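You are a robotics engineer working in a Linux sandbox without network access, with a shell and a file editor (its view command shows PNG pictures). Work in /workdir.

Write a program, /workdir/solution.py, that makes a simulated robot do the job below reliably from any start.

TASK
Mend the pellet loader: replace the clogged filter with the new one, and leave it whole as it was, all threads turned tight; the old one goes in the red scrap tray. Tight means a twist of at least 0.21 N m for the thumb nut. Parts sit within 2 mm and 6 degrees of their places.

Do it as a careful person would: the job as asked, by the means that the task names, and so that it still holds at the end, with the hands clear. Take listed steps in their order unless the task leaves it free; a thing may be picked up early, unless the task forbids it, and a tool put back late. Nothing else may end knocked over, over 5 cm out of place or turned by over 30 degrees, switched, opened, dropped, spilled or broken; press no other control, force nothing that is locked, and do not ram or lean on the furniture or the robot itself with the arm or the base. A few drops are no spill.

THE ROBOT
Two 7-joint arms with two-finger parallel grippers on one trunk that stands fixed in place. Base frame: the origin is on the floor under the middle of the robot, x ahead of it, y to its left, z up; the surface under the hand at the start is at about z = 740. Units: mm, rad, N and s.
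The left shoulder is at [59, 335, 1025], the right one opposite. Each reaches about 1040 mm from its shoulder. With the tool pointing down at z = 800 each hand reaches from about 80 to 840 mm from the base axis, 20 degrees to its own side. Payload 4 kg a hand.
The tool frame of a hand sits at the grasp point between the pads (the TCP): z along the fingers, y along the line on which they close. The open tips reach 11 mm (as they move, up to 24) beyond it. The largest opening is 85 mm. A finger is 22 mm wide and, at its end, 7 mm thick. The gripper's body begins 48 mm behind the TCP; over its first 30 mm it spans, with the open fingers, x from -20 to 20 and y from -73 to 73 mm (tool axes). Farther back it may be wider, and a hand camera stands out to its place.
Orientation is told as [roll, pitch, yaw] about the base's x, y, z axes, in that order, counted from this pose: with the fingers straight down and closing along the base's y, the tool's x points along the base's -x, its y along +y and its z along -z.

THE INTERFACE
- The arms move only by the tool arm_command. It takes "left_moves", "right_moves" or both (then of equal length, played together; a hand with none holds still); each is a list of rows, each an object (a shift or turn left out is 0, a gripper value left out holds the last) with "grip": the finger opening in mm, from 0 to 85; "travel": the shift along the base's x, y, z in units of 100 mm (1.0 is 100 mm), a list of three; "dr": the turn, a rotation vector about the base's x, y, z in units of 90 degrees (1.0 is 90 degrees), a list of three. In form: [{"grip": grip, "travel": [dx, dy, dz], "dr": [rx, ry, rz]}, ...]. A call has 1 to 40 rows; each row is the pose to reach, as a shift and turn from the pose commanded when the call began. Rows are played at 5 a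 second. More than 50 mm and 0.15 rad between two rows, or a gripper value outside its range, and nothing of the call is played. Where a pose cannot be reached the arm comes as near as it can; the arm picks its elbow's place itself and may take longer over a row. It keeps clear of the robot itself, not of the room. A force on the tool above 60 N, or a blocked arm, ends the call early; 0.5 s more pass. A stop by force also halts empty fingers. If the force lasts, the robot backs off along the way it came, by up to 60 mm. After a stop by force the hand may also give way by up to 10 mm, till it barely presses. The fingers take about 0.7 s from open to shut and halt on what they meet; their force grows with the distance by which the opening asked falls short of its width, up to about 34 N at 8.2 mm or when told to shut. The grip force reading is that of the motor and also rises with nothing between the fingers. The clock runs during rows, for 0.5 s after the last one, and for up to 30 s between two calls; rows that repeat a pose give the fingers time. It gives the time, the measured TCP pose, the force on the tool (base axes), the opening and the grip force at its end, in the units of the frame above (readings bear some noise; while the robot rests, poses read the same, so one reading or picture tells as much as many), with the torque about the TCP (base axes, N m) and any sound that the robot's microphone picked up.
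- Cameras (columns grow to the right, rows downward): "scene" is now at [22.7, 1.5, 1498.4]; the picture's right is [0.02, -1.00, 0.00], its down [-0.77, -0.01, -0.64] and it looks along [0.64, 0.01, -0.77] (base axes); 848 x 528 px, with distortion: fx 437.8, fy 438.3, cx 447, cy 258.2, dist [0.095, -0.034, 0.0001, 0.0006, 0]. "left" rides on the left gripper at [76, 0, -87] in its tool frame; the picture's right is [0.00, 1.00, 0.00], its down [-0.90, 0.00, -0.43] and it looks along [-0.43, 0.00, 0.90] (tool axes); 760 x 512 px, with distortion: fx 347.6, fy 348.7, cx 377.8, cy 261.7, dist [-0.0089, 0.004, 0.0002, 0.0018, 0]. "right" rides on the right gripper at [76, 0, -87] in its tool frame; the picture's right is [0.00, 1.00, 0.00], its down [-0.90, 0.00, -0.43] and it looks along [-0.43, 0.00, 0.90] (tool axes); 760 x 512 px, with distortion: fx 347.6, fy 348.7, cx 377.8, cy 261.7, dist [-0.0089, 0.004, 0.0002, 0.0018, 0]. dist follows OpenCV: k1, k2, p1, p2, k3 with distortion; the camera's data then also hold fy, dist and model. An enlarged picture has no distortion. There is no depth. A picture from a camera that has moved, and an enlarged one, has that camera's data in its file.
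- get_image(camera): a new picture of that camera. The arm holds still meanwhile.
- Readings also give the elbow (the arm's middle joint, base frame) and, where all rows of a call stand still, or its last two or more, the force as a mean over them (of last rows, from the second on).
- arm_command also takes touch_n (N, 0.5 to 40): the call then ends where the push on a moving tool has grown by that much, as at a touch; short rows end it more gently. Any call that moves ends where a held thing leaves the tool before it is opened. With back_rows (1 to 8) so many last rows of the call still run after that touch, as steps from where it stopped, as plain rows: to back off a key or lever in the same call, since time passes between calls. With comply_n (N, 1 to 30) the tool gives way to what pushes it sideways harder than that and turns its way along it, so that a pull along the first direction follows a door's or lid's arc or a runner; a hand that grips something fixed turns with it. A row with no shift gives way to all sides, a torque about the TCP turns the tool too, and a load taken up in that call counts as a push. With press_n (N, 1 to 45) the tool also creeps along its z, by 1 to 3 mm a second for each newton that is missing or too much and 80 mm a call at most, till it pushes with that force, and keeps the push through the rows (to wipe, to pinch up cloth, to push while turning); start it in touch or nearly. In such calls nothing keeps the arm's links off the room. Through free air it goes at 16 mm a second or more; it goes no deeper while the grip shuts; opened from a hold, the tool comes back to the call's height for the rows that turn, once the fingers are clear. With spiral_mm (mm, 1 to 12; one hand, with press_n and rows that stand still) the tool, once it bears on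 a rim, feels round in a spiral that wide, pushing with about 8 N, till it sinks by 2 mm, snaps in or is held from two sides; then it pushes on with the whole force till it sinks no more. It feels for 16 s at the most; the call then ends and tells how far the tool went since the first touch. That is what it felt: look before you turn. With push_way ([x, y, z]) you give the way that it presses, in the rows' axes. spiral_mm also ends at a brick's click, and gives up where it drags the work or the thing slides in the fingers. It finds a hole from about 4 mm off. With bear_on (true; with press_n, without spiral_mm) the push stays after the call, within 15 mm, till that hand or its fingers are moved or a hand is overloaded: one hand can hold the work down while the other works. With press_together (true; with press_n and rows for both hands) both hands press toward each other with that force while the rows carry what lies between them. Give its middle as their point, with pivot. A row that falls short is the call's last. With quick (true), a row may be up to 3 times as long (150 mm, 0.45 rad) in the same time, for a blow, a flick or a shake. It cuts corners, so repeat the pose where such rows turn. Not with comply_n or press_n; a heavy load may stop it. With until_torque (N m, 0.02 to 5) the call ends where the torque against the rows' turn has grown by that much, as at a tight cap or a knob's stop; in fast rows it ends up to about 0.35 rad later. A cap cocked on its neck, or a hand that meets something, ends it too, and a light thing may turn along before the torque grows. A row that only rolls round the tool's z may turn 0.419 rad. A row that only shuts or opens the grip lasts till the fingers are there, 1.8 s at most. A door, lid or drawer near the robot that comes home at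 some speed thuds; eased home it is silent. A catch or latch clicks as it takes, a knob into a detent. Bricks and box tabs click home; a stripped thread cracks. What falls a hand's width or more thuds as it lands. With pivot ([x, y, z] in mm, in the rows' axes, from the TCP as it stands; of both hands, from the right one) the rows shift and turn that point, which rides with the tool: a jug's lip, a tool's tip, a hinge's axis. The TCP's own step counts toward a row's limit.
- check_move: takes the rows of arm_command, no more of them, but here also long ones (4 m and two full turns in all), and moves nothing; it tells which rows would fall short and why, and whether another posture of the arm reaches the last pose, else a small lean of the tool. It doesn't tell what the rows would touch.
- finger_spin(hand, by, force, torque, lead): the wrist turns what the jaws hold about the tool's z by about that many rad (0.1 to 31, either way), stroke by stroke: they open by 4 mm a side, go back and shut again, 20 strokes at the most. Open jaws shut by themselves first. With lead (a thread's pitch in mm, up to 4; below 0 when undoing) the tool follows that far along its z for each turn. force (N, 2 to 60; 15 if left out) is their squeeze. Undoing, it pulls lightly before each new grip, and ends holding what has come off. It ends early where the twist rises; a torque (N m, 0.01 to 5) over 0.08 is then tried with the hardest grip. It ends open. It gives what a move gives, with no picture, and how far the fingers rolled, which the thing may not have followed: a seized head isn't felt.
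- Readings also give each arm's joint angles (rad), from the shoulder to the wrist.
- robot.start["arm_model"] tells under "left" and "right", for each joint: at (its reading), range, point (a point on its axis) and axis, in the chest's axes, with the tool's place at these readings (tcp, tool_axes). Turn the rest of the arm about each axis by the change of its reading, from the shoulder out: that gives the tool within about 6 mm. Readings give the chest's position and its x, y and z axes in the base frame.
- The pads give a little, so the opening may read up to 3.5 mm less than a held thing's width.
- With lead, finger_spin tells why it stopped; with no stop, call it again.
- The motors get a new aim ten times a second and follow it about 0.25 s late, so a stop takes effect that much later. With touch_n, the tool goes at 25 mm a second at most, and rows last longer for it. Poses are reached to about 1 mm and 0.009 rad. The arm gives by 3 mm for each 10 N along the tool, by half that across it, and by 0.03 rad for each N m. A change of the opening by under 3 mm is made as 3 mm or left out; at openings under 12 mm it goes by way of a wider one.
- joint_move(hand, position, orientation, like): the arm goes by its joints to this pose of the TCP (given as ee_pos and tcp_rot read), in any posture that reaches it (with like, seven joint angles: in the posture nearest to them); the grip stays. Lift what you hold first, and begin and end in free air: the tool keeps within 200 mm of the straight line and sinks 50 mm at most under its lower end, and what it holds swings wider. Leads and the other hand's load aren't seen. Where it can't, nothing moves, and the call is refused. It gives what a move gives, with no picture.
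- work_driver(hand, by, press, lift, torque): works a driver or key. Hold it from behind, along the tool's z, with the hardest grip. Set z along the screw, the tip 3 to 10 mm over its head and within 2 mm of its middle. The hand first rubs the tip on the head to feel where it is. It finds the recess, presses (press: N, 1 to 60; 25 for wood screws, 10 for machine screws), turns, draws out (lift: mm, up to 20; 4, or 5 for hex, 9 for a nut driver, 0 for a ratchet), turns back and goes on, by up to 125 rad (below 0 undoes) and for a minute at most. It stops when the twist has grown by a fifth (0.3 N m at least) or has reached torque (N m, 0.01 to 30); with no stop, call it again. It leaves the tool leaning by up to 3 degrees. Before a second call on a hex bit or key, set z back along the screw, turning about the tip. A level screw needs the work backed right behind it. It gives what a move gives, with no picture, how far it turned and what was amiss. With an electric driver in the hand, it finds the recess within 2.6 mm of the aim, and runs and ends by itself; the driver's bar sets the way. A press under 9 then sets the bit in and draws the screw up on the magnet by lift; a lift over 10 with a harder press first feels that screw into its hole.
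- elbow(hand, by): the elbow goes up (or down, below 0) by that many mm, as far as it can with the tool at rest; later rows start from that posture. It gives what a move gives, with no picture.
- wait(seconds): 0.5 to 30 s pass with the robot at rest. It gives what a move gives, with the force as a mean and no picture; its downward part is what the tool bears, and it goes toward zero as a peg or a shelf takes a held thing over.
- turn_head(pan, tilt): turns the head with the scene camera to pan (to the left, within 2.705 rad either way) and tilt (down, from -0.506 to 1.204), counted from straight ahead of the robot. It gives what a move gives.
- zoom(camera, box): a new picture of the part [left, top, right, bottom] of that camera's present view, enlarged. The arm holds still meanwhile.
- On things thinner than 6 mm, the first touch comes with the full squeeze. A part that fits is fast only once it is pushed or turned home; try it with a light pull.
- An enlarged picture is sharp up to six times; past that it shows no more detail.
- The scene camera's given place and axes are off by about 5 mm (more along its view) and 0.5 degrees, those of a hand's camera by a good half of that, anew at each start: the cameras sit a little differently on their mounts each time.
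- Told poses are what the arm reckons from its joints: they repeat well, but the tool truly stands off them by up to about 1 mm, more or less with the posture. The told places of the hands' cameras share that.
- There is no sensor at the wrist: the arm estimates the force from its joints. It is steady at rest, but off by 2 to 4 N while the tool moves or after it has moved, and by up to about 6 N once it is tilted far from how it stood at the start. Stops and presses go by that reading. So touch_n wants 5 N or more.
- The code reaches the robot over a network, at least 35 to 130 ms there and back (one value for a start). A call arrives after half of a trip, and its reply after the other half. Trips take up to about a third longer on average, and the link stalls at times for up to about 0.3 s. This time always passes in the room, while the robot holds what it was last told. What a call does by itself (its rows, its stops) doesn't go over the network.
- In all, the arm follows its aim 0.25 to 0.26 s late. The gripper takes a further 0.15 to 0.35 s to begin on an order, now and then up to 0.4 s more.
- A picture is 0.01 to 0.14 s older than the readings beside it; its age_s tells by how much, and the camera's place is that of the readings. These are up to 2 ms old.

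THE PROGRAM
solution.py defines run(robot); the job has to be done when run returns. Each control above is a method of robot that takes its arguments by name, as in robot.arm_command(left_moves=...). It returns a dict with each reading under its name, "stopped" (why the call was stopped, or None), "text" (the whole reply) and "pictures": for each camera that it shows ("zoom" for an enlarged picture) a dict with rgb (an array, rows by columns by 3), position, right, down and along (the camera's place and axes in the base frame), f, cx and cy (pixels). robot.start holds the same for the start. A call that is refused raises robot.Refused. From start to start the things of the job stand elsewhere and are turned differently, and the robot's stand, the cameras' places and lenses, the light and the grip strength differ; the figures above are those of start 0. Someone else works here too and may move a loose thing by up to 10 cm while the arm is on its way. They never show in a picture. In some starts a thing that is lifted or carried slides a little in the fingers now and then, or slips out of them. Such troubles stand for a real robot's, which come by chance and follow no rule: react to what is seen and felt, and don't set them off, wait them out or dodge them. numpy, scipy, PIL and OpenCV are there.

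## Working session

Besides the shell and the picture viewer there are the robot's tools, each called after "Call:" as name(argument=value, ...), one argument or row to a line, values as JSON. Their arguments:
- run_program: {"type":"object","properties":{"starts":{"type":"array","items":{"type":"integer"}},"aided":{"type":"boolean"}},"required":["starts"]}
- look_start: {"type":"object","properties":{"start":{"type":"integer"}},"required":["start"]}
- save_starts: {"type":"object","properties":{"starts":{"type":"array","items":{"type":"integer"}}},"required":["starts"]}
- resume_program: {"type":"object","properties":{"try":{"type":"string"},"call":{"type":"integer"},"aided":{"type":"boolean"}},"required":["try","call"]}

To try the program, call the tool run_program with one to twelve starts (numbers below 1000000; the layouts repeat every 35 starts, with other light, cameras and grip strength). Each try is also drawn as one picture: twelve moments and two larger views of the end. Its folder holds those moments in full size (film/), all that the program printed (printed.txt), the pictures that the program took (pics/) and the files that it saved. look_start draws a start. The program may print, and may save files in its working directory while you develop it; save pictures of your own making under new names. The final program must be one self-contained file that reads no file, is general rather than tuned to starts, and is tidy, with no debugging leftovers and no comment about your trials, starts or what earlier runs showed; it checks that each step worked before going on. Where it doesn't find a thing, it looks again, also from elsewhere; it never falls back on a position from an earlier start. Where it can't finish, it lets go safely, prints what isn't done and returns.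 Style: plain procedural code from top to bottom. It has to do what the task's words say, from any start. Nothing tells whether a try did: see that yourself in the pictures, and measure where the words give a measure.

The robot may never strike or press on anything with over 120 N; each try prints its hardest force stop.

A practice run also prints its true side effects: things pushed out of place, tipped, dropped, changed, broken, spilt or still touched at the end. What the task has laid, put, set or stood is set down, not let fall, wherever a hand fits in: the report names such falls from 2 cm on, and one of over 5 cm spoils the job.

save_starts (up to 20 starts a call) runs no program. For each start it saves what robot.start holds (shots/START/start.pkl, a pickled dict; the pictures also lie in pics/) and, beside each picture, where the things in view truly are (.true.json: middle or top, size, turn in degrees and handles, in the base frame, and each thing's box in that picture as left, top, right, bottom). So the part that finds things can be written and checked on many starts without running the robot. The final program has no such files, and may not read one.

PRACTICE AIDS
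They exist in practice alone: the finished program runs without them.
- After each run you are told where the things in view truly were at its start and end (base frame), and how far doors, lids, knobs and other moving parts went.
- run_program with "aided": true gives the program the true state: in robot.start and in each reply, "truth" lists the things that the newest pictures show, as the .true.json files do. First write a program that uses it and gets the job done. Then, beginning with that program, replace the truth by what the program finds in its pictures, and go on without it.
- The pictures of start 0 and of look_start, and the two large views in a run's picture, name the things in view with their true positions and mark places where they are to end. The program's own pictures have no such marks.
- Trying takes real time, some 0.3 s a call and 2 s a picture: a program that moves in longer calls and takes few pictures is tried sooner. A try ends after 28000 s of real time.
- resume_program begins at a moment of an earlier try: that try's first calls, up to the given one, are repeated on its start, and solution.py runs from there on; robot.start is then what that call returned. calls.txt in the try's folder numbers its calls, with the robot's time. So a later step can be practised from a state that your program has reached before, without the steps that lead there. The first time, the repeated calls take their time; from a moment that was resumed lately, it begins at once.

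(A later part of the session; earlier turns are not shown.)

```bash
cd /workdir && cat src/a_head.py src/b_motion.py
```

```text
"""Changes the filter of the pellet loader.

The thumb nuts, the lid and the filter cover come off and are parked on the table, the clogged
filter goes into the scrap tray, the new one goes in, and everything is put back and tightened.

A hand's state is [x, y, z, heading, tilt]: the pinch point between the pads, the direction in
which its camera stands out, and how far the fingers lean that way. A thing's pose is the middle
of its foot ("at") and its rotation ("rot"). Units: mm, rad, N.
"""
import cv2
import numpy as np
from scipy.optimize import least_squares
from scipy.spatial.transform import Rotation

TABLE = 740.0
UP = np.array([0.0, 0.0, 1.0])
DOWN = np.diag([-1.0, 1.0, -1.0])

SHOULDER = {"left": np.array([60.0, 330.0, 1025.0]), "right": np.array([60.0, -330.0, 1025.0])}
REACH = 712.0           # shoulder to wrist, with the elbow still a little bent
WRIST = 326.0           # wrist to pinch point
PINCH = 16.7            # pinch point beyond the TCP

STUD_CIRCLE = 80.0
STUD_ANGLES = np.radians([0, 120, 240])
STUD_TOP = TABLE + 95
THREAD = 7.5            # how far a nut rises before it is free
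RISE_PER_RAD = 1.25 / (2 * np.pi)
TIGHT = 0.21            # N m
NUTS = ["nut 1", "nut 2", "nut 3"]


def toward(angle):
    return np.stack([np.cos(angle), np.sin(angle), 0 * angle], -1)


def circle_of(angles, distance, *size):
    return [(distance * np.cos(angle), distance * np.sin(angle), *size) for angle in angles]


# hold: height of the pinch point over the foot; seat: height of the foot in the loader; entry: height of
# the foot as it meets spigot, bore or stud; solids: upright cylinders (x, y, radius, bottom, top).
FILTER = dict(height=72, width=55, hold=57, seat=TABLE + 14, entry=TABLE + 27, solids=[(0, 0, 28, 0, 72)])
PARTS = {
    "nut": dict(height=18, width=29.5, hold=13, seat=TABLE + 85, entry=STUD_TOP, solids=[(0, 0, 15, 0, 18)]),
    "lid": dict(height=63, width=34, hold=52, seat=TABLE + 80, entry=STUD_TOP,
                solids=[(0, 0, 68, 0, 5), (0, 0, 37, 5, 38), (0, 0, 17, 38, 63)]
                + circle_of(STUD_ANGLES, STUD_CIRCLE, 18, 0, 5)),
    "cover": dict(height=29, width=22, hold=24, seat=TABLE + 78, entry=TABLE + 86,
                  solids=[(0, 0, 28, 0, 13), (0, 0, 11, 13, 29)]),
    "old filter": FILTER,
    "new filter": FILTER,
    "tray": dict(height=35, solids=[(x, y, 38, 0, 35) for x in (-44, 0, 44) for y in (-29, 29)]),
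    "housing": dict(solids=[(0, 0, 14, 0, 27), (45, -78, 22, 0, 65), (56, -97, 22, 0, 65)]
                    + circle_of(np.radians(np.arange(0, 360, 12)), 66, 6, 0, 80)
                    + circle_of(STUD_ANGLES, STUD_CIRCLE, 18, 0, 80) + circle_of(STUD_ANGLES, STUD_CIRCLE, 4, 80, 95)),
}

world = {}      # the robot, its last reply and the state of each hand
things = {}     # where everything is believed to be
homes = {}      # where each part belongs


class Setback(Exception):
    """A step did not work, and may be tried again."""


def turn(vector):
    return Rotation.from_rotvec(vector).as_matrix()


def wrap(angle, period=2 * np.pi):
    return (angle + period / 2) % period - period / 2


def yaw_of(rot):
    return np.arctan2(rot[1, 0], rot[0, 0])


def apart(a, b):
    return np.linalg.norm(np.asarray(a)[..., :2] - np.asarray(b)[..., :2], axis=-1)


def thing_at(kind, at, yaw=0.0):
    return {"kind": kind, "at": np.array(at, float), "rot": turn(UP * yaw)}


def tool_axes(state):
    return Rotation.from_euler("yz", [state[4], state[3] + np.pi]).as_matrix() @ DOWN


def gripper_boxes(width):
    """Fingers, links, body, wrist and camera as boxes (low corner, high corner) in tool axes from the pinch point."""
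    half = width / 2
    tip = np.sqrt(57.5 ** 2 - (half - 5.5) ** 2) - 33 - PINCH
    side = [((-11, half, tip - 10), (11, half + 8, tip)),
            ((-12, half, tip - 40), (12, half + 14, tip - 10)),
            ((-15, half, tip - 60), (15, half + 32, tip - 40)),
            ((-20, min(half, 25), -93), (20, min(half + 36, 73), tip - 60))]
    other = [((a[0], -b[1], a[2]), (b[0], -a[1], b[2])) for a, b in side]
    return np.array(side + other + [((-20, -40, -93), (20, 40, -65)), ((-45, -45, -140), (45, 45, -93)),
                                    ((55, -20, -140), (100, 20, -93))], float)


def obstacles(*without, stray=0):
    """Upright cylinders (x, y, radius, top) for everything known; a loose filter gets wider by stray."""
    rows = []
    for name, thing in things.items():
        extra = stray * (PARTS[thing["kind"]] is FILTER and thing["at"][2] < TABLE + 8)
        for x, y, radius, _, top in PARTS[thing["kind"]]["solids"] * (name not in without):
            point = thing["at"] + thing["rot"] @ [x, y, top]
            rows.append([point[0], point[1], radius + extra, point[2]])
    return np.array(rows).reshape(-1, 4)


def gaps(points, cylinders):
    """For each point and each cylinder: the level gap between them and the point's height over its top."""
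    return apart(points[:, None], cylinders) - cylinders[:, 2], points[:, 2:] - cylinders[:, 3]


# ---------------------------------------------------------------- moving

def reading(hand, name):
    return np.array(world["reply"][f"{hand}_{name}"], float)


def outward(hand, place):
    return np.arctan2(place[1] - SHOULDER[hand][1], place[0] - SHOULDER[hand][0])


def in_reach(hand, state, reach=REACH):
    return 330 < np.linalg.norm(state[:3] - WRIST * tool_axes(state)[:, 2] - SHOULDER[hand]) < reach


def raised(state, by):
    return state + [0, 0, by, 0, 0]


def tool_pose(hand):
    """The pinch point and the tool's axes as measured."""
    axes = Rotation.from_euler("xyz", reading(hand, "tcp_rot")).as_matrix() @ DOWN
    return reading(hand, "ee_pos") + PINCH * axes[:, 2], axes


def measured(hand):
    point, axes = tool_pose(hand)
    out = outward(hand, point)
    return np.array([*point, out + wrap(np.arctan2(axes[0, 1], -axes[1, 1]) - out), np.arcsin(axes[2, 0])])


def take_measured(hand):
    """Takes the measured pose as the commanded one, as it is in free air and after a stop."""
    world[hand].update(state=measured(hand), aim=tool_pose(hand))


def play(hand, states, grip=None, quick=False):
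    """Leads the hand through these states, one row each."""
    arm = world[hand]
    for first in range(0, len(states), 40):
        point, axes = arm["aim"]
        rows, spin = [], np.zeros(3)
        for state in states[first:first + 40]:
            new = tool_axes(state)
            short = Rotation.from_matrix(new @ axes.T).as_rotvec()
            long = short * (1 - 2 * np.pi / (np.linalg.norm(short) + 1e-9))
            spin = long if np.linalg.norm(long - spin) < np.linalg.norm(short - spin) else short
            shift = state[:3] - point - PINCH * (new[:, 2] - axes[:, 2])
            rows.append({"travel": (shift / 100).tolist(), "dr": (spin / (np.pi / 2)).tolist()})
            arm.update(state=np.array(state), aim=(state[:3].copy(), new))
        if grip is not None:
            rows[0]["grip"] = float(grip)
        world["reply"] = world["robot"].arm_command(**{hand + "_moves": rows}, quick=quick)
        remark(hand)  #D
        stopped = world["reply"]["stopped"]
        if stopped:
            take_measured(hand)
        if arm["held"] and reading(hand, "grip_width") < PARTS[arm["held"]["kind"]]["width"] / 2:
            name = put_away(hand)
            things[name]["lost"] = True
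            raise Setback(f"the {name} slipped out of the fingers")
        if stopped:
            raise Setback(stopped)


def line(start, goal, step=40.0, spin=0.14):
    count = max(1, int(np.ceil(max(np.linalg.norm((goal - start)[:3]) / step, np.linalg.norm((goal - start)[3:]) / spin))))
    return [start + (goal - start) * k / count for k in range(1, count + 1)]


def move(hand, goal, step=40.0, grip=None):
    play(hand, line(world[hand]["state"], goal, step), grip)


def set_grip(hand, width):
    play(hand, [world[hand]["state"]], width)


def settle(hand, goal):
    """In free air: makes sure that the hand has come to the goal."""
    for _ in range(3):
        if np.linalg.norm((measured(hand) - goal) * [1, 1, 1, 80, 80]) < 2:
            return
        log("settle", measured(hand) - goal)  #D
        take_measured(hand)
        move(hand, goal)


def body_points(width, held=None):
    """Points on a hand and on what it holds, in tool axes from the pinch point."""
    parts = [np.stack(np.meshgrid(*[np.linspace(a, b, 2 + int((b - a) / 16)) for a, b in zip(low, high)]), -1).reshape(-1, 3)
             for low, high in gripper_boxes(width)]
    for x, y, radius, bottom, _ in PARTS[held["kind"]]["solids"] if held else []:
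        for share in (0.4, 1):
            ring = [x, y, bottom] + share * radius * toward(np.radians(np.arange(0, 360, 15)))
            parts.append(held["at"] + ring @ held["rot"].T)
    return np.vstack(parts)


def travel(hand, goal, grip=None):
    """Takes the hand to the goal, over whatever lies between; a load goes no higher than it has to."""
    arm = world[hand]
    start, held = arm["state"], arm["held"]
    step, margin, over = (20, 14, 12) if held else (40, 22, 15)
    body = body_points(max(reading(hand, "grip_width"), grip or 0), held)
    cylinders = obstacles(held["name"] if held else None, stray=100 * (apart(start, goal) > 30))
    way = np.array([start] + line(start, goal, step))
    for state in way[1:-1] if held else []:
        state[2] = TABLE
    for state in way:
        points = state[:3] + body @ tool_axes(state).T
        level, height = gaps(points, cylinders)
        state[2] += max(0, TABLE + 36 - points[:, 2].min(), over - height[level < margin].min(initial=over))
    z = np.pad(way[:, 2], 1, "edge")
    z = np.max([z[:-2], z[1:-1], z[2:]], 0)
    way[:, 2] = np.minimum(np.maximum.accumulate(z), np.maximum.accumulate(z[::-1])[::-1])
    if way[0, 2] > start[2] + 3:
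        move(hand, way[0], 1.2 * step)
    corners = [arm["state"], *way[1:], way[-1]]
    rows = [state for a, b in zip(corners, corners[1:]) for state in line(a, b, 44, 0.141)]
    play(hand, rows + line(way[-1], goal, step) + [goal], grip)
    settle(hand, goal)


def rest_state(hand):
    return np.array([400, 1.35 * SHOULDER[hand][1], TABLE + 260, 0, 0])


def unfold(hand):
    """Brings the arm aside by its joints, into a posture that leaves the wrist room to turn both ways."""
    state = rest_state(hand)
    axes = tool_axes(state)
    world["reply"] = world["robot"].joint_move(
        hand=hand, position=(state[:3] - PINCH * axes[:, 2]).tolist(),
        orientation=Rotation.from_matrix(axes @ DOWN).as_euler("xyz").tolist(), like=[0, 0.3, 0, 1.5, 0, 1.3, 0])
    take_measured(hand)


def use(hand):
    """Gets the other arm out of this one's way."""
    other = "right" if hand == "left" else "left"
    if apart(world[other]["state"], rest_state(other)) > 30:
        travel(other, rest_state(other))


def held_pose(hand):
    point, axes = tool_pose(hand)
    held = world[hand]["held"]
    return dict(held, at=point + axes @ held["at"], rot=axes @ held["rot"])


def hold(hand, name, thing):
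    """Notes that the hand holds this thing, in this pose."""
    point, axes = tool_pose(hand)
    world[hand]["held"] = dict(kind=thing["kind"], name=name, at=(thing["at"] - point) @ axes, rot=axes.T @ thing["rot"])


def put_away(hand):
    """Notes that what the hand held stays where it is now."""
    pose = held_pose(hand)
    things[pose["name"]] = thing_at(pose["kind"], pose["at"], yaw_of(pose["rot"]))
    world[hand]["held"] = None
    return pose["name"]


def carrying_state(hand, foot, heading):
    """The state in which the held thing stands upright with its foot at this point."""
    held = world[hand]["held"]
    state = np.array([*foot, heading, np.arctan2(held["rot"][0, 2], -held["rot"][2, 2])])
    state[:3] -= tool_axes(state) @ held["at"]
    return state
```

```bash
cd /workdir && cat src/c_vision.py src/d_look.py
```

```text
# ---------------------------------------------------------------- pictures

def project(pic, points):
    d = np.asarray(points, float) - pic["position"]
    depth = np.maximum(d @ pic["along"], 1.0)
    x, y = np.clip(d @ pic["right"] / depth, -1.5, 1.5), np.clip(d @ pic["down"] / depth, -1.5, 1.5)
    k1, k2, p1, p2, k3 = pic.get("dist", np.zeros(5))
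    r = x * x + y * y
    gain = 1 + r * (k1 + r * (k2 + r * k3))
    x, y = x * gain + 2 * p1 * x * y + p2 * (r + 2 * x * x), y * gain + p1 * (r + 2 * y * y) + 2 * p2 * x * y
    return np.stack([pic["cx"] + pic["f"] * x, pic["cy"] + pic.get("fy", pic["f"]) * y], -1)


def sample(image, pixels):
    pixels = pixels.astype(np.float32)
    return cv2.remap(image, pixels[..., 0], pixels[..., 1], cv2.INTER_LINEAR)


def corrected(pic, fix):
    """The picture with its camera shifted and turned by fix, given in the camera's own axes."""
    axes = np.stack([pic["right"], pic["down"], pic["along"]], 1)
    right, down, along = (axes @ turn(fix[3:])).T
    return dict(pic, position=pic["position"] + axes @ fix[:3], right=right, down=down, along=along)


def prepared(pic, point=None, axes=None, width=None):
    """Adds log colours and the mask of pixels that a hand's own fingers leave free."""
    free = np.ones(pic["rgb"].shape[:2], np.float32)
    free[:2] = free[-2:] = free[:, :2] = free[:, -2:] = 0
    if point is not None:
        for low, high in gripper_boxes(width)[:9]:
            corners = np.stack(np.meshgrid(*zip(low - 0.7, high + 0.7)), -1).reshape(-1, 3)
            cv2.fillConvexPoly(free, cv2.convexHull(project(pic, point + corners @ axes.T).astype(np.int32)), 0)
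    return dict(pic, free=free, log=np.log(cv2.GaussianBlur(pic["rgb"].astype(np.float32), (0, 0), 0.8) + 8))


def shade(pic, kind):
    """A picture in which things of this kind are brighter than what lies round them."""
    red, green, blue = np.moveaxis(pic["log"], -1, 0)
    if kind in ("old filter", "new filter"):
        return blue - (red + green) / 2
    if kind == "cover":
        return np.minimum(red - green, 1.5 * (green - blue))
    if kind == "tray":
        return red - green - np.maximum(green - blue, 0)
    return -(red + green + blue) / 3


def from_above(pic, image, middle, z, half, step):
    """The level plane at height z as seen in the picture: points, values and where it is in view."""
    line = np.arange(-half, half + step / 2, step)
    x, y = np.meshgrid(middle[0] + line, middle[1] + line, indexing="ij")
    points = np.stack([x, y, np.full_like(x, z)], -1)
    pixels = project(pic, points)
    return points, sample(image, pixels), (sample(pic["free"], pixels) > 0.99).astype(np.float32)


def ring_contrast(values, seen, step, inner, outer):
    """How much brighter the inner ring (radii in mm) is than the outer one, round each point."""
    line = np.arange(-int(outer[1] / step), int(outer[1] / step) + 1) * step
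    radius = np.hypot(*np.meshgrid(line, line))
    means, enough = [], True
    for low, high in (inner, outer):
        kernel = ((radius >= low) & (radius <= high)).astype(np.float32)
        share = cv2.filter2D(seen, -1, kernel / kernel.sum(), borderType=cv2.BORDER_CONSTANT)
        total = cv2.filter2D(values * seen, -1, kernel / kernel.sum(), borderType=cv2.BORDER_CONSTANT)
        means.append(total / np.maximum(share, 0.01))
        enough = enough & (share > 0.45)
    return np.where(enough, means[0] - means[1], 0).astype(np.float32)


# ---------------------------------------------------------------- fitting outlines

def wall(xy, bottom, top):
    """Edge points of an upright wall along a counter-clockwise line: x, y, two heights and the outward normal.

    The wall's outline lies at its bottom where it faces the camera and at its top elsewhere; nan leaves it out."""
    along = np.gradient(xy, axis=0)
    along /= np.linalg.norm(along, axis=1, keepdims=True)
    return np.column_stack([xy, np.full(len(xy), bottom), np.full(len(xy), top), along[:, 1], -along[:, 0]])


def round_wall(radius, bottom, top, count, middle=(0, 0), hole=False, lobes=0.0):
    angle = np.linspace(0, 2 * np.pi, count, endpoint=False) * (-1 if hole else 1)
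    return wall(middle + (radius + lobes * np.cos(8 * angle))[:, None] * toward(angle)[:, :2], bottom, top)


def lid_walls():
    walls = [round_wall(14.1, 63, 63, 40), round_wall(37.1, 36.1, 36.1, 60)]
    for angle in STUD_ANGLES:
        walls.append(wall(68 * toward(angle + np.linspace(0.24, 1.85, 24))[:, :2], 0.3, 4.5))
        walls.append(round_wall(5.4, 5, 5, 14, STUD_CIRCLE * toward(angle)[:2], hole=True))
        for a, b in (((70, -12), (92, -12)), ((94, -10), (94, 10)), ((92, 12), (70, 12))):
            walls.append(wall(np.linspace(a, b, 8) @ turn(UP * angle)[:2, :2].T, 0.3, 4.5))
    return walls


TRAY_CORNERS = np.array([(75, -60), (75, 60), (-75, 60), (-75, -60), (75, -60)])
OUTLINES = {kind: np.vstack(walls) for kind, walls in {
    "nut": [round_wall(13.8, 7.3, 17.8, 96, lobes=1.02), round_wall(13.5, 18, np.nan, 64, lobes=1.02),
            round_wall(4.6, 18, 18, 20, hole=True)],
    "lid": lid_walls(),
    "cover": [round_wall(28.1, 8.1, 12.5, 90)],
    "old filter": [round_wall(28, 72, 72, 90), round_wall(14.5, 70, 70, 50, hole=True)],
    "new filter": [round_wall(27.9, 66.5, 71.7, 90), round_wall(14.6, 68.4, 71.8, 40, hole=True),
                   round_wall(28.1, 1.8, np.nan, 90)],
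    "tray": [wall(np.linspace(a, b, 30)[3:-3], 0, 35) for a, b in zip(TRAY_CORNERS, TRAY_CORNERS[1:])]}.items()}


def outline(pic, thing):
    """The outline as the camera sees it: points in the thing's axes, their pixels, pixel normals, pixels per mm."""
    model, at, rot = OUTLINES[thing["kind"]], thing["at"], thing["rot"]
    eye = (pic["position"] - at) @ rot
    z = np.where(((eye[:2] - model[:, :2]) * model[:, 4:]).sum(1) > 0, model[:, 2], model[:, 3])
    model, z = model[np.isfinite(z)], z[np.isfinite(z)]
    local, normals = np.column_stack([model[:, :2], z]), np.column_stack([model[:, 4:], 0 * z])
    points = at + local @ rot.T
    pixels = project(pic, points)
    along = project(pic, points + 0.1 * np.cross(UP, normals) @ rot.T) - pixels
    across = along[:, ::-1] * [-1, 1] / (np.linalg.norm(along, axis=1, keepdims=True) + 1e-9)
    across *= np.sign((across * (project(pic, points + 0.1 * normals @ rot.T) - pixels)).sum(1))[:, None]
    return local, pixels, across, pic["f"] / np.linalg.norm(points.mean(0) - pic["position"])


def edge_strength(pic, kind, pixels, across):
    """How clear an edge of this kind of thing runs through each pixel, square to its normal."""
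    tint = {"nut": (-1.5, 1.5, 0), "lid": (-1.5, 1.5, 0), "old filter": (-0.5, -0.5, 1)}.get(kind)
    image, steps = pic["log"] if tint else shade(pic, kind), []
    for way in (across[:, None], across[:, None, ::-1] * [-1, 1]):
        step = sample(image, pixels - 1.2 * way) - sample(image, pixels + 1.2 * way)
        steps.append(np.abs(step.mean(2)) + np.abs(step @ tint) if tint else step)
    return np.maximum(steps[0] - 0.7 * np.abs(steps[1]), 0) * (sample(pic["free"], pixels) > 0.99)


def fit_edges(scene, spread, reaches):
    """Finds the unknowns that draw outlines onto edges; scene turns them into pairs of a picture and a thing.

    Gives the unknowns and the share of the outlines in view that then lies on an edge."""
    spread, change = np.array(spread, float), np.zeros(len(spread))
    for reach in reaches:
        scenes = [scene((change + nudge) * spread) for nudge in np.vstack([0 * change, 0.001 * np.eye(len(change))])]
        table, total = [], 0
        for (pic, thing), *nudged in zip(*scenes):
            local, pixels, across, scale = outline(pic, thing)
            count = int(max(4, 2 * reach * scale))
            offsets = 0.5 * np.arange(-count, count + 1)
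            strength = edge_strength(pic, thing["kind"], pixels[:, None] + offsets[:, None] * across[:, None], across)
            best = np.argmax(strength * (1 - 0.5 * (offsets / offsets[-1]) ** 2), 1).clip(1, 2 * count - 1)
            left, peak, right = (strength[np.arange(len(best)), best + k] for k in (-1, 0, 1))
            found = offsets[best] + 0.25 * np.clip((right - left) / np.maximum(2 * peak - left - right, 1e-6), -2, 2)
            clear = (peak > 0.03) * (peak >= np.maximum(left, right)) * np.minimum(peak / 0.12, 1)
            slopes = [((project(p, t["at"] + local @ t["rot"].T) - pixels) * across).sum(1) / 0.001 for p, t in nudged]
            rows = np.column_stack([found, clear, np.full(len(found), scale), *slopes])
            table.append(rows[sample(pic["free"], pixels[:, None])[:, 0] > 0.99])
            total += len(rows)
        table = np.vstack(table)
        if len(table) < 20:
            return change * spread, 0.0
        (found, clear, scale), slopes = table[:, :3].T, table[:, 3:]
        step, width = 0 * change, np.maximum(0.7, 0.3 * reach * scale)
        for _ in range(6):
            weight = clear / (1 + ((found - slopes @ step) / width) ** 2) ** 2 / width ** 2
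            step = np.linalg.solve((slopes.T * weight) @ slopes + np.eye(len(step)), (slopes.T * weight) @ found - change)
        change += step
    on_edge = (clear > 0) & (np.abs(found - slopes @ step) < np.maximum(0.8, 0.45 * scale))
    return change * spread, on_edge.sum() / max(len(on_edge), total / 2)


def moved(thing, axes, change):
    """The thing shifted along and turned about these axes; it turns about the middle of its top."""
    rot = turn(axes @ change[3:]) @ thing["rot"]
    lever = PARTS[thing["kind"]]["height"] * UP
    return dict(thing, at=thing["at"] + axes @ change[:3] + (thing["rot"] - rot) @ lever, rot=rot)


def fit(pic, thing, spread=(5, 5, 0, 0, 0, 0.2), axes=np.eye(3), reaches=(2, 1.5, 1, 1)):
    """The thing moved so that its outline fits the picture; spread tells how freely it may shift and turn."""
    change, match = fit_edges(lambda change: [(pic, moved(thing, axes, change))], spread, reaches)
    return dict(moved(thing, axes, change), match=match)


def rough_fit(pic, thing, half, axes=np.eye(3)[:, :2]):
    """Tries all shifts up to half along two axes, and all ways round, for the one with most edge under the outline."""
    period, count = {"nut": (np.pi / 4, 5), "lid": (2 * np.pi / 3, 80)}.get(thing["kind"], (0, 1))
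    turns = [turn(UP * period * (k - count // 2) / count) for k in range(count)]

    def best_shift(guess, half):
        local, _, across, scale = outline(pic, guess)
        line = np.linspace(-half, half, 2 * min(int(half * scale / 1.3), 20) + 1)
        shifts = np.stack(np.meshgrid(line, line), -1).reshape(-1, 2) @ axes.T
        pixels = project(pic, (guess["at"] + local @ guess["rot"].T)[:, None] + shifts)
        scores = np.minimum(edge_strength(pic, guess["kind"], pixels, across), 0.15).sum(0)
        return dict(guess, at=guess["at"] + shifts[np.argmax(scores)], score=scores.max())

    if thing["kind"] == "lid":
        thing, half = best_shift(thing, half), 0
    return max((best_shift(dict(thing, rot=thing["rot"] @ spin), half) for spin in turns), key=lambda t: t["score"])


def locate(pic, thing, half, depths=(-6, 0, 6)):
    """The upright thing as the picture shows it within half of the guess; "off" is how far it seems out of its plane."""
    found = [fit(pic, rough_fit(pic, dict(thing, at=thing["at"] + z * UP), half), (5, 5, 3, 0, 0, 0.2)) for z in depths]
    seen = max(found, key=lambda t: t["match"])
    ray = seen["at"] + PARTS[thing["kind"]]["height"] * UP - pic["position"]
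    off = ray * (seen["at"][2] - thing["at"][2]) / ray[2]
    return dict(seen, at=seen["at"] - off, off=off)


# ---------------------------------------------------------------- finding things

# Height over the foot, inner and outer ring, least contrast between them.
SPOTS = {"nut": (14, (0, 12), (18, 24), 0.25), "lid": (57, (0, 15), (21, 28), 0.25),
         "cover": (12, (0, 25), (32, 40), 0.15), "old filter": (70, (16, 27), (32, 40), 0.1),
         "new filter": (70, (16, 27), (32, 40), 0.35)}


def spots(pic, kind, middle, half, foot):
    """Places, best first, where the picture has a patch of this kind's size and colour."""
    height, inner, outer, least = SPOTS[kind]
    step = 1.5 if half < 250 else 2.5
    points, values, seen = from_above(pic, shade(pic, kind), middle, foot + height, half + outer[1], step)
    score = ring_contrast(values, seen, step, inner, outer)
    peaks = (score > least) & (score == cv2.dilate(score, np.ones((int(30 / step) | 1,) * 2)))
    peaks &= apart(points, middle) <= half
    order = np.argsort(-score[peaks])[:12]
    return [dict(thing_at(kind, p - height * UP), contrast=s) for p, s in zip(points[peaks][order], score[peaks][order])]


def spot_tray(pic, middle, half):
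    points, values, seen = from_above(pic, shade(pic, "tray"), middle, TABLE + 20, half, 2.5)
    red = cv2.morphologyEx(((values > 0.5) * seen).astype(np.uint8), cv2.MORPH_CLOSE, np.ones((5, 5)))
    count, labels, stats, _ = cv2.connectedComponentsWithStats(red)
    if count < 2:
        return None
    patch = points[labels == 1 + np.argmax(stats[1:, cv2.CC_STAT_AREA])][:, :2]
    centre, size, angle = cv2.minAreaRect(patch.astype(np.float32))
    if not (80 < min(size) < 170 and 110 < max(size) < 200):
        return None
    return thing_at("tray", [*centre, TABLE], np.radians(angle + (90 if size[1] > size[0] else 0)))


def spot_loader(pic, middle, half):
    """The closed loader, by its three dark nuts round the dark knob: its middle, yaw and how clear it is."""
    scores = []
    for kind in ("nut", "lid"):
        height, inner, outer, _ = SPOTS[kind]
        points, values, seen = from_above(pic, shade(pic, kind), middle, PARTS[kind]["seat"] + height, half, 2.5)
        scores.append(np.sqrt(ring_contrast(values, seen, 2.5, inner, outer).clip(0.01, 2)))
    best = (0, None, None)
    for yaw in np.radians(np.arange(-60, 60, 2)):
        total = scores[1].copy()
        for shift in np.round(toward(yaw + STUD_ANGLES)[:, :2] * STUD_CIRCLE / 2.5).astype(int):
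            total *= np.roll(scores[0], -shift, (0, 1))
        index = np.unravel_index(np.argmax(total), total.shape)
        if total[index] > best[0]:
            best = (total[index], points[index] * [1, 1, 0], yaw)
    return best[1], best[2], np.sqrt(best[0])


# ---------------------------------------------------------------- looking

def look(camera):
    pic = world["robot"].get_image(camera=camera)["pictures"][camera]
    if camera == "scene":
        keep(camera, pic)  #D
        return prepared(pic)
    keep(camera, pic)  #D
    return prepared(corrected(pic, world[camera]["fix"]), *tool_pose(camera), reading(camera, "grip_width"))


def view(hand, place):
    """A picture straight down onto a place from well above, or from as near to it as the hand gets."""
    use(hand)
    heading = outward(hand, place)
    state = np.array([place[0], place[1], TABLE + 210, heading, 0.4])
    state[:3] -= 70 * toward(heading)
    while not in_reach(hand, state) and apart(state, SHOULDER[hand]) > 400:
        state += [*(-15 * toward(heading)), 0, 0.02]
    travel(hand, state, 85)
    return look(hand)


def overview(pan=0.0, tilt=0.88):
    """A picture from the head, with both arms out of its way."""
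    use("left")
    use("right")
    world["robot"].turn_head(pan=pan, tilt=tilt)
    return look("scene")


def hidden(pic, thing, cylinders):
    """Whether one of these cylinders stands in the thing's place or in the line of sight to it."""
    top = thing["at"] + (PARTS[thing["kind"]]["height"] - 5) * UP
    way = pic["position"] - top
    level, height = gaps(top + np.outer(np.arange(0, 150, 4), way / np.linalg.norm(way)), cylinders)
    return bool(((level < 0) & (height < 0)).any())


def sight(name, pic, half, foot=None):
    """The upright thing of this name, if the picture shows it within half of its believed place."""
    thing, cylinders = things[name], obstacles(name, "tray")
    foot = thing["at"][2] if foot is None else foot
    places = [[*thing["at"][:2], foot]] + [spot["at"] for spot in spots(pic, thing["kind"], thing["at"], half, foot)]
    for place in sorted(places, key=lambda place: apart(place, thing["at"])):
        guess = thing_at(thing["kind"], place, yaw_of(thing["rot"]))
        if not hidden(pic, guess, cylinders):
            seen = locate(pic, guess, 12)
            log("  sight", name, seen["at"], seen["off"][2], seen["match"])  #D
            if seen["match"] > 0.42:
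                return seen
    return None


def notice(pic, *without):
    """Notes where the picture shows that a loose thing on the table has been moved."""
    for name in [name for name in homes if name not in without]:
        thing = things[name]
        if thing["at"][2] < TABLE + 1 and apart(thing["at"], pic["position"]) < 400 and not thing.get("lost"):
            seen = sight(name, pic, 125)
            if seen and seen["match"] > 0.5 and apart(seen["at"], thing["at"]) > 15:
                log("NOTICE", name, thing["at"], seen["at"], seen["match"])  #D
                things[name] = seen


def nearer_hand(place):
    return "left" if apart(place, SHOULDER["left"]) < max(800, apart(place, SHOULDER["right"])) else "right"


def search(name):
    """Looks for a thing round the place where it was last believed to be, then all over the table."""
    last = things[name]["at"]
    for shift in [(0, 0), (-130, 0), (0, 160), (0, -160), (130, 0), None]:
        if shift is None:
            guess = sight(name, overview(), 500, TABLE)
            if guess is None:
                break
            last, shift = guess["at"], (0, 0)
            things[name] = guess
        place = last + [*shift, 0]
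        pic = view(nearer_hand(place), place)
        for foot in (TABLE, PARTS[things[name]["kind"]]["seat"]):
            seen = sight(name, pic, 260, foot)
            if seen and (foot == TABLE or apart(seen["at"], homes[name]["at"]) < 10):
                things[name] = seen
                return
    raise Setback(f"the {name} is nowhere to be seen")


def place_loader(middle, yaw):
    things["housing"] = thing_at("housing", [middle[0], middle[1], TABLE], yaw)
    for name in ("lid", "cover", "old filter", "new filter"):
        homes[name] = thing_at(name, [middle[0], middle[1], PARTS[name]["seat"]], yaw)
    for name, angle in zip(NUTS, STUD_ANGLES):
        homes[name] = thing_at("nut", things["housing"]["at"] + STUD_CIRCLE * toward(yaw + angle), yaw)
        homes[name]["at"][2] = PARTS["nut"]["seat"]
    things.update({name: dict(home) for name, home in homes.items() if name != "new filter"})


def find_loader():
    """Spots the loader from the head and makes sure of it with the left hand's camera."""
    for pan, tilt in [(0, 0.88), (0.35, 0.8), (-0.35, 0.8), (0, 1.1)]:
        middle, yaw, clear = spot_loader(overview(pan, tilt), np.array([620.0, 0, 0]), 480)
        log("loader", middle, yaw, clear)  #D
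        if clear > 0.3:
            middle, yaw, clear = spot_loader(view("left", middle), middle, 170)
            log("loader", middle, yaw, clear)  #D
            if clear > 0.4:
                return place_loader(middle, yaw)
    raise Setback("the loader is nowhere to be seen")


def find_spares():
    """Finds the scrap tray and the new filter."""
    middle = np.array([620.0, 0, TABLE])
    for pan, tilt in [(0, 0.88), (0.35, 0.8), (-0.35, 0.8), (0, 1.1)]:
        pic = overview(pan, tilt)
        tray = spot_tray(pic, middle, 560)
        if tray and "tray" not in things:
            things["tray"] = tray
        if "new filter" not in things:
            found = [locate(pic, spot, 10, [0]) for spot in spots(pic, "new filter", middle, 480, TABLE)]
            log("new", [(t["at"], t["match"]) for t in found])  #D
            if found and max(t["match"] for t in found) > 0.36:
                things["new filter"] = max(found, key=lambda t: t["match"])
        if "tray" in things and "new filter" in things:
            return
    raise Setback("the scrap tray or the new filter is nowhere to be seen")


def calibrate():
    """Sees the lid from several sides, which tells how the left camera sits and where the loader truly is."""
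    guess, pics = homes["lid"], []
    world["left"]["fix"] = np.zeros(6)
    out = outward("left", guess["at"])
    for askew, height in [(0, 135), (-1.5, 100), (0, 85), (1.5, 100)]:
        state = np.array([*(guess["at"] + height * UP - 30 * toward(out + askew)), out + askew, 0])
        while not in_reach("left", state) and apart(state, SHOULDER["left"]) > 400:
            state[:3] -= 5 * toward(out)
        travel("left", state, 85)
        pics.append(look("left"))
    lids = [locate(pic, guess, 14, (-8, -4, 0, 4, 8)) for pic in pics]
    log("  lids", [(t["at"], yaw_of(t["rot"]), t["match"]) for t in lids])  #D
    rows = [np.column_stack([pic["right"], pic["down"], pic["along"], -np.eye(3)[:, :2]]) for pic in pics]
    rough = np.linalg.lstsq(np.vstack(rows), np.hstack([guess["at"] - t["at"] - t["off"] for t in lids]), rcond=None)[0]
    rough = np.r_[rough[:3], 0, 0, 0, guess["at"][:2] + rough[3:], np.median([yaw_of(lid["rot"]) for lid in lids])]

    def scene(change):
        x = rough + change
        return [(corrected(pic, x[:6]), thing_at("lid", [x[6], x[7], guess["at"][2]], x[8])) for pic in pics]

    change, match = fit_edges(scene, (2, 2, 2, 0.006, 0.006, 0.006, 2, 2, 0.02), (2, 1.5, 1, 1, 1))
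    found = rough + change
    log("calibrated", rough, found, match)  #D
    if match < 0.28 or np.abs(found[:3]).max() > 15:
        raise Setback("the views of the lid do not agree")
    world["left"]["fix"] = found[:6]
    place_loader(found[6:8], found[8])


def check_hold(hand, pic):
    """Notes how the held thing now sits in the fingers, and gives how far it has slid."""
    pose, axes = held_pose(hand), turn(UP * measured(hand)[3])
    firm = fit(pic, rough_fit(pic, pose, 2.5, axes[:, :2] * [1, 0.5]), (3, 1, 0.3, 0, 0.007, 0.1), axes)
    slid = fit(pic, rough_fit(pic, dict(pose, at=pose["at"] - 7 * UP), 12, axes[:, ::2]), (3, 1, 3, 0, 0.07, 0.1), axes)
    sunk = slid["at"][2] < pose["at"][2] - 1.5
    seen = slid if slid["match"] > firm["match"] + (0.12 if sunk or firm["match"] < 0.42 else 0.3) else firm
    log("hold", pose["name"], (seen["at"] - pose["at"]) @ axes, Rotation.from_matrix(axes.T @ seen["rot"] @ pose["rot"].T @ axes).as_rotvec(), [round(t["match"], 2) for t in (firm, slid)], seen["at"])  #D
    if seen["match"] < 0.4:
        return np.inf
    hold(hand, pose["name"], seen)
    return np.linalg.norm(seen["at"] - pose["at"])
```

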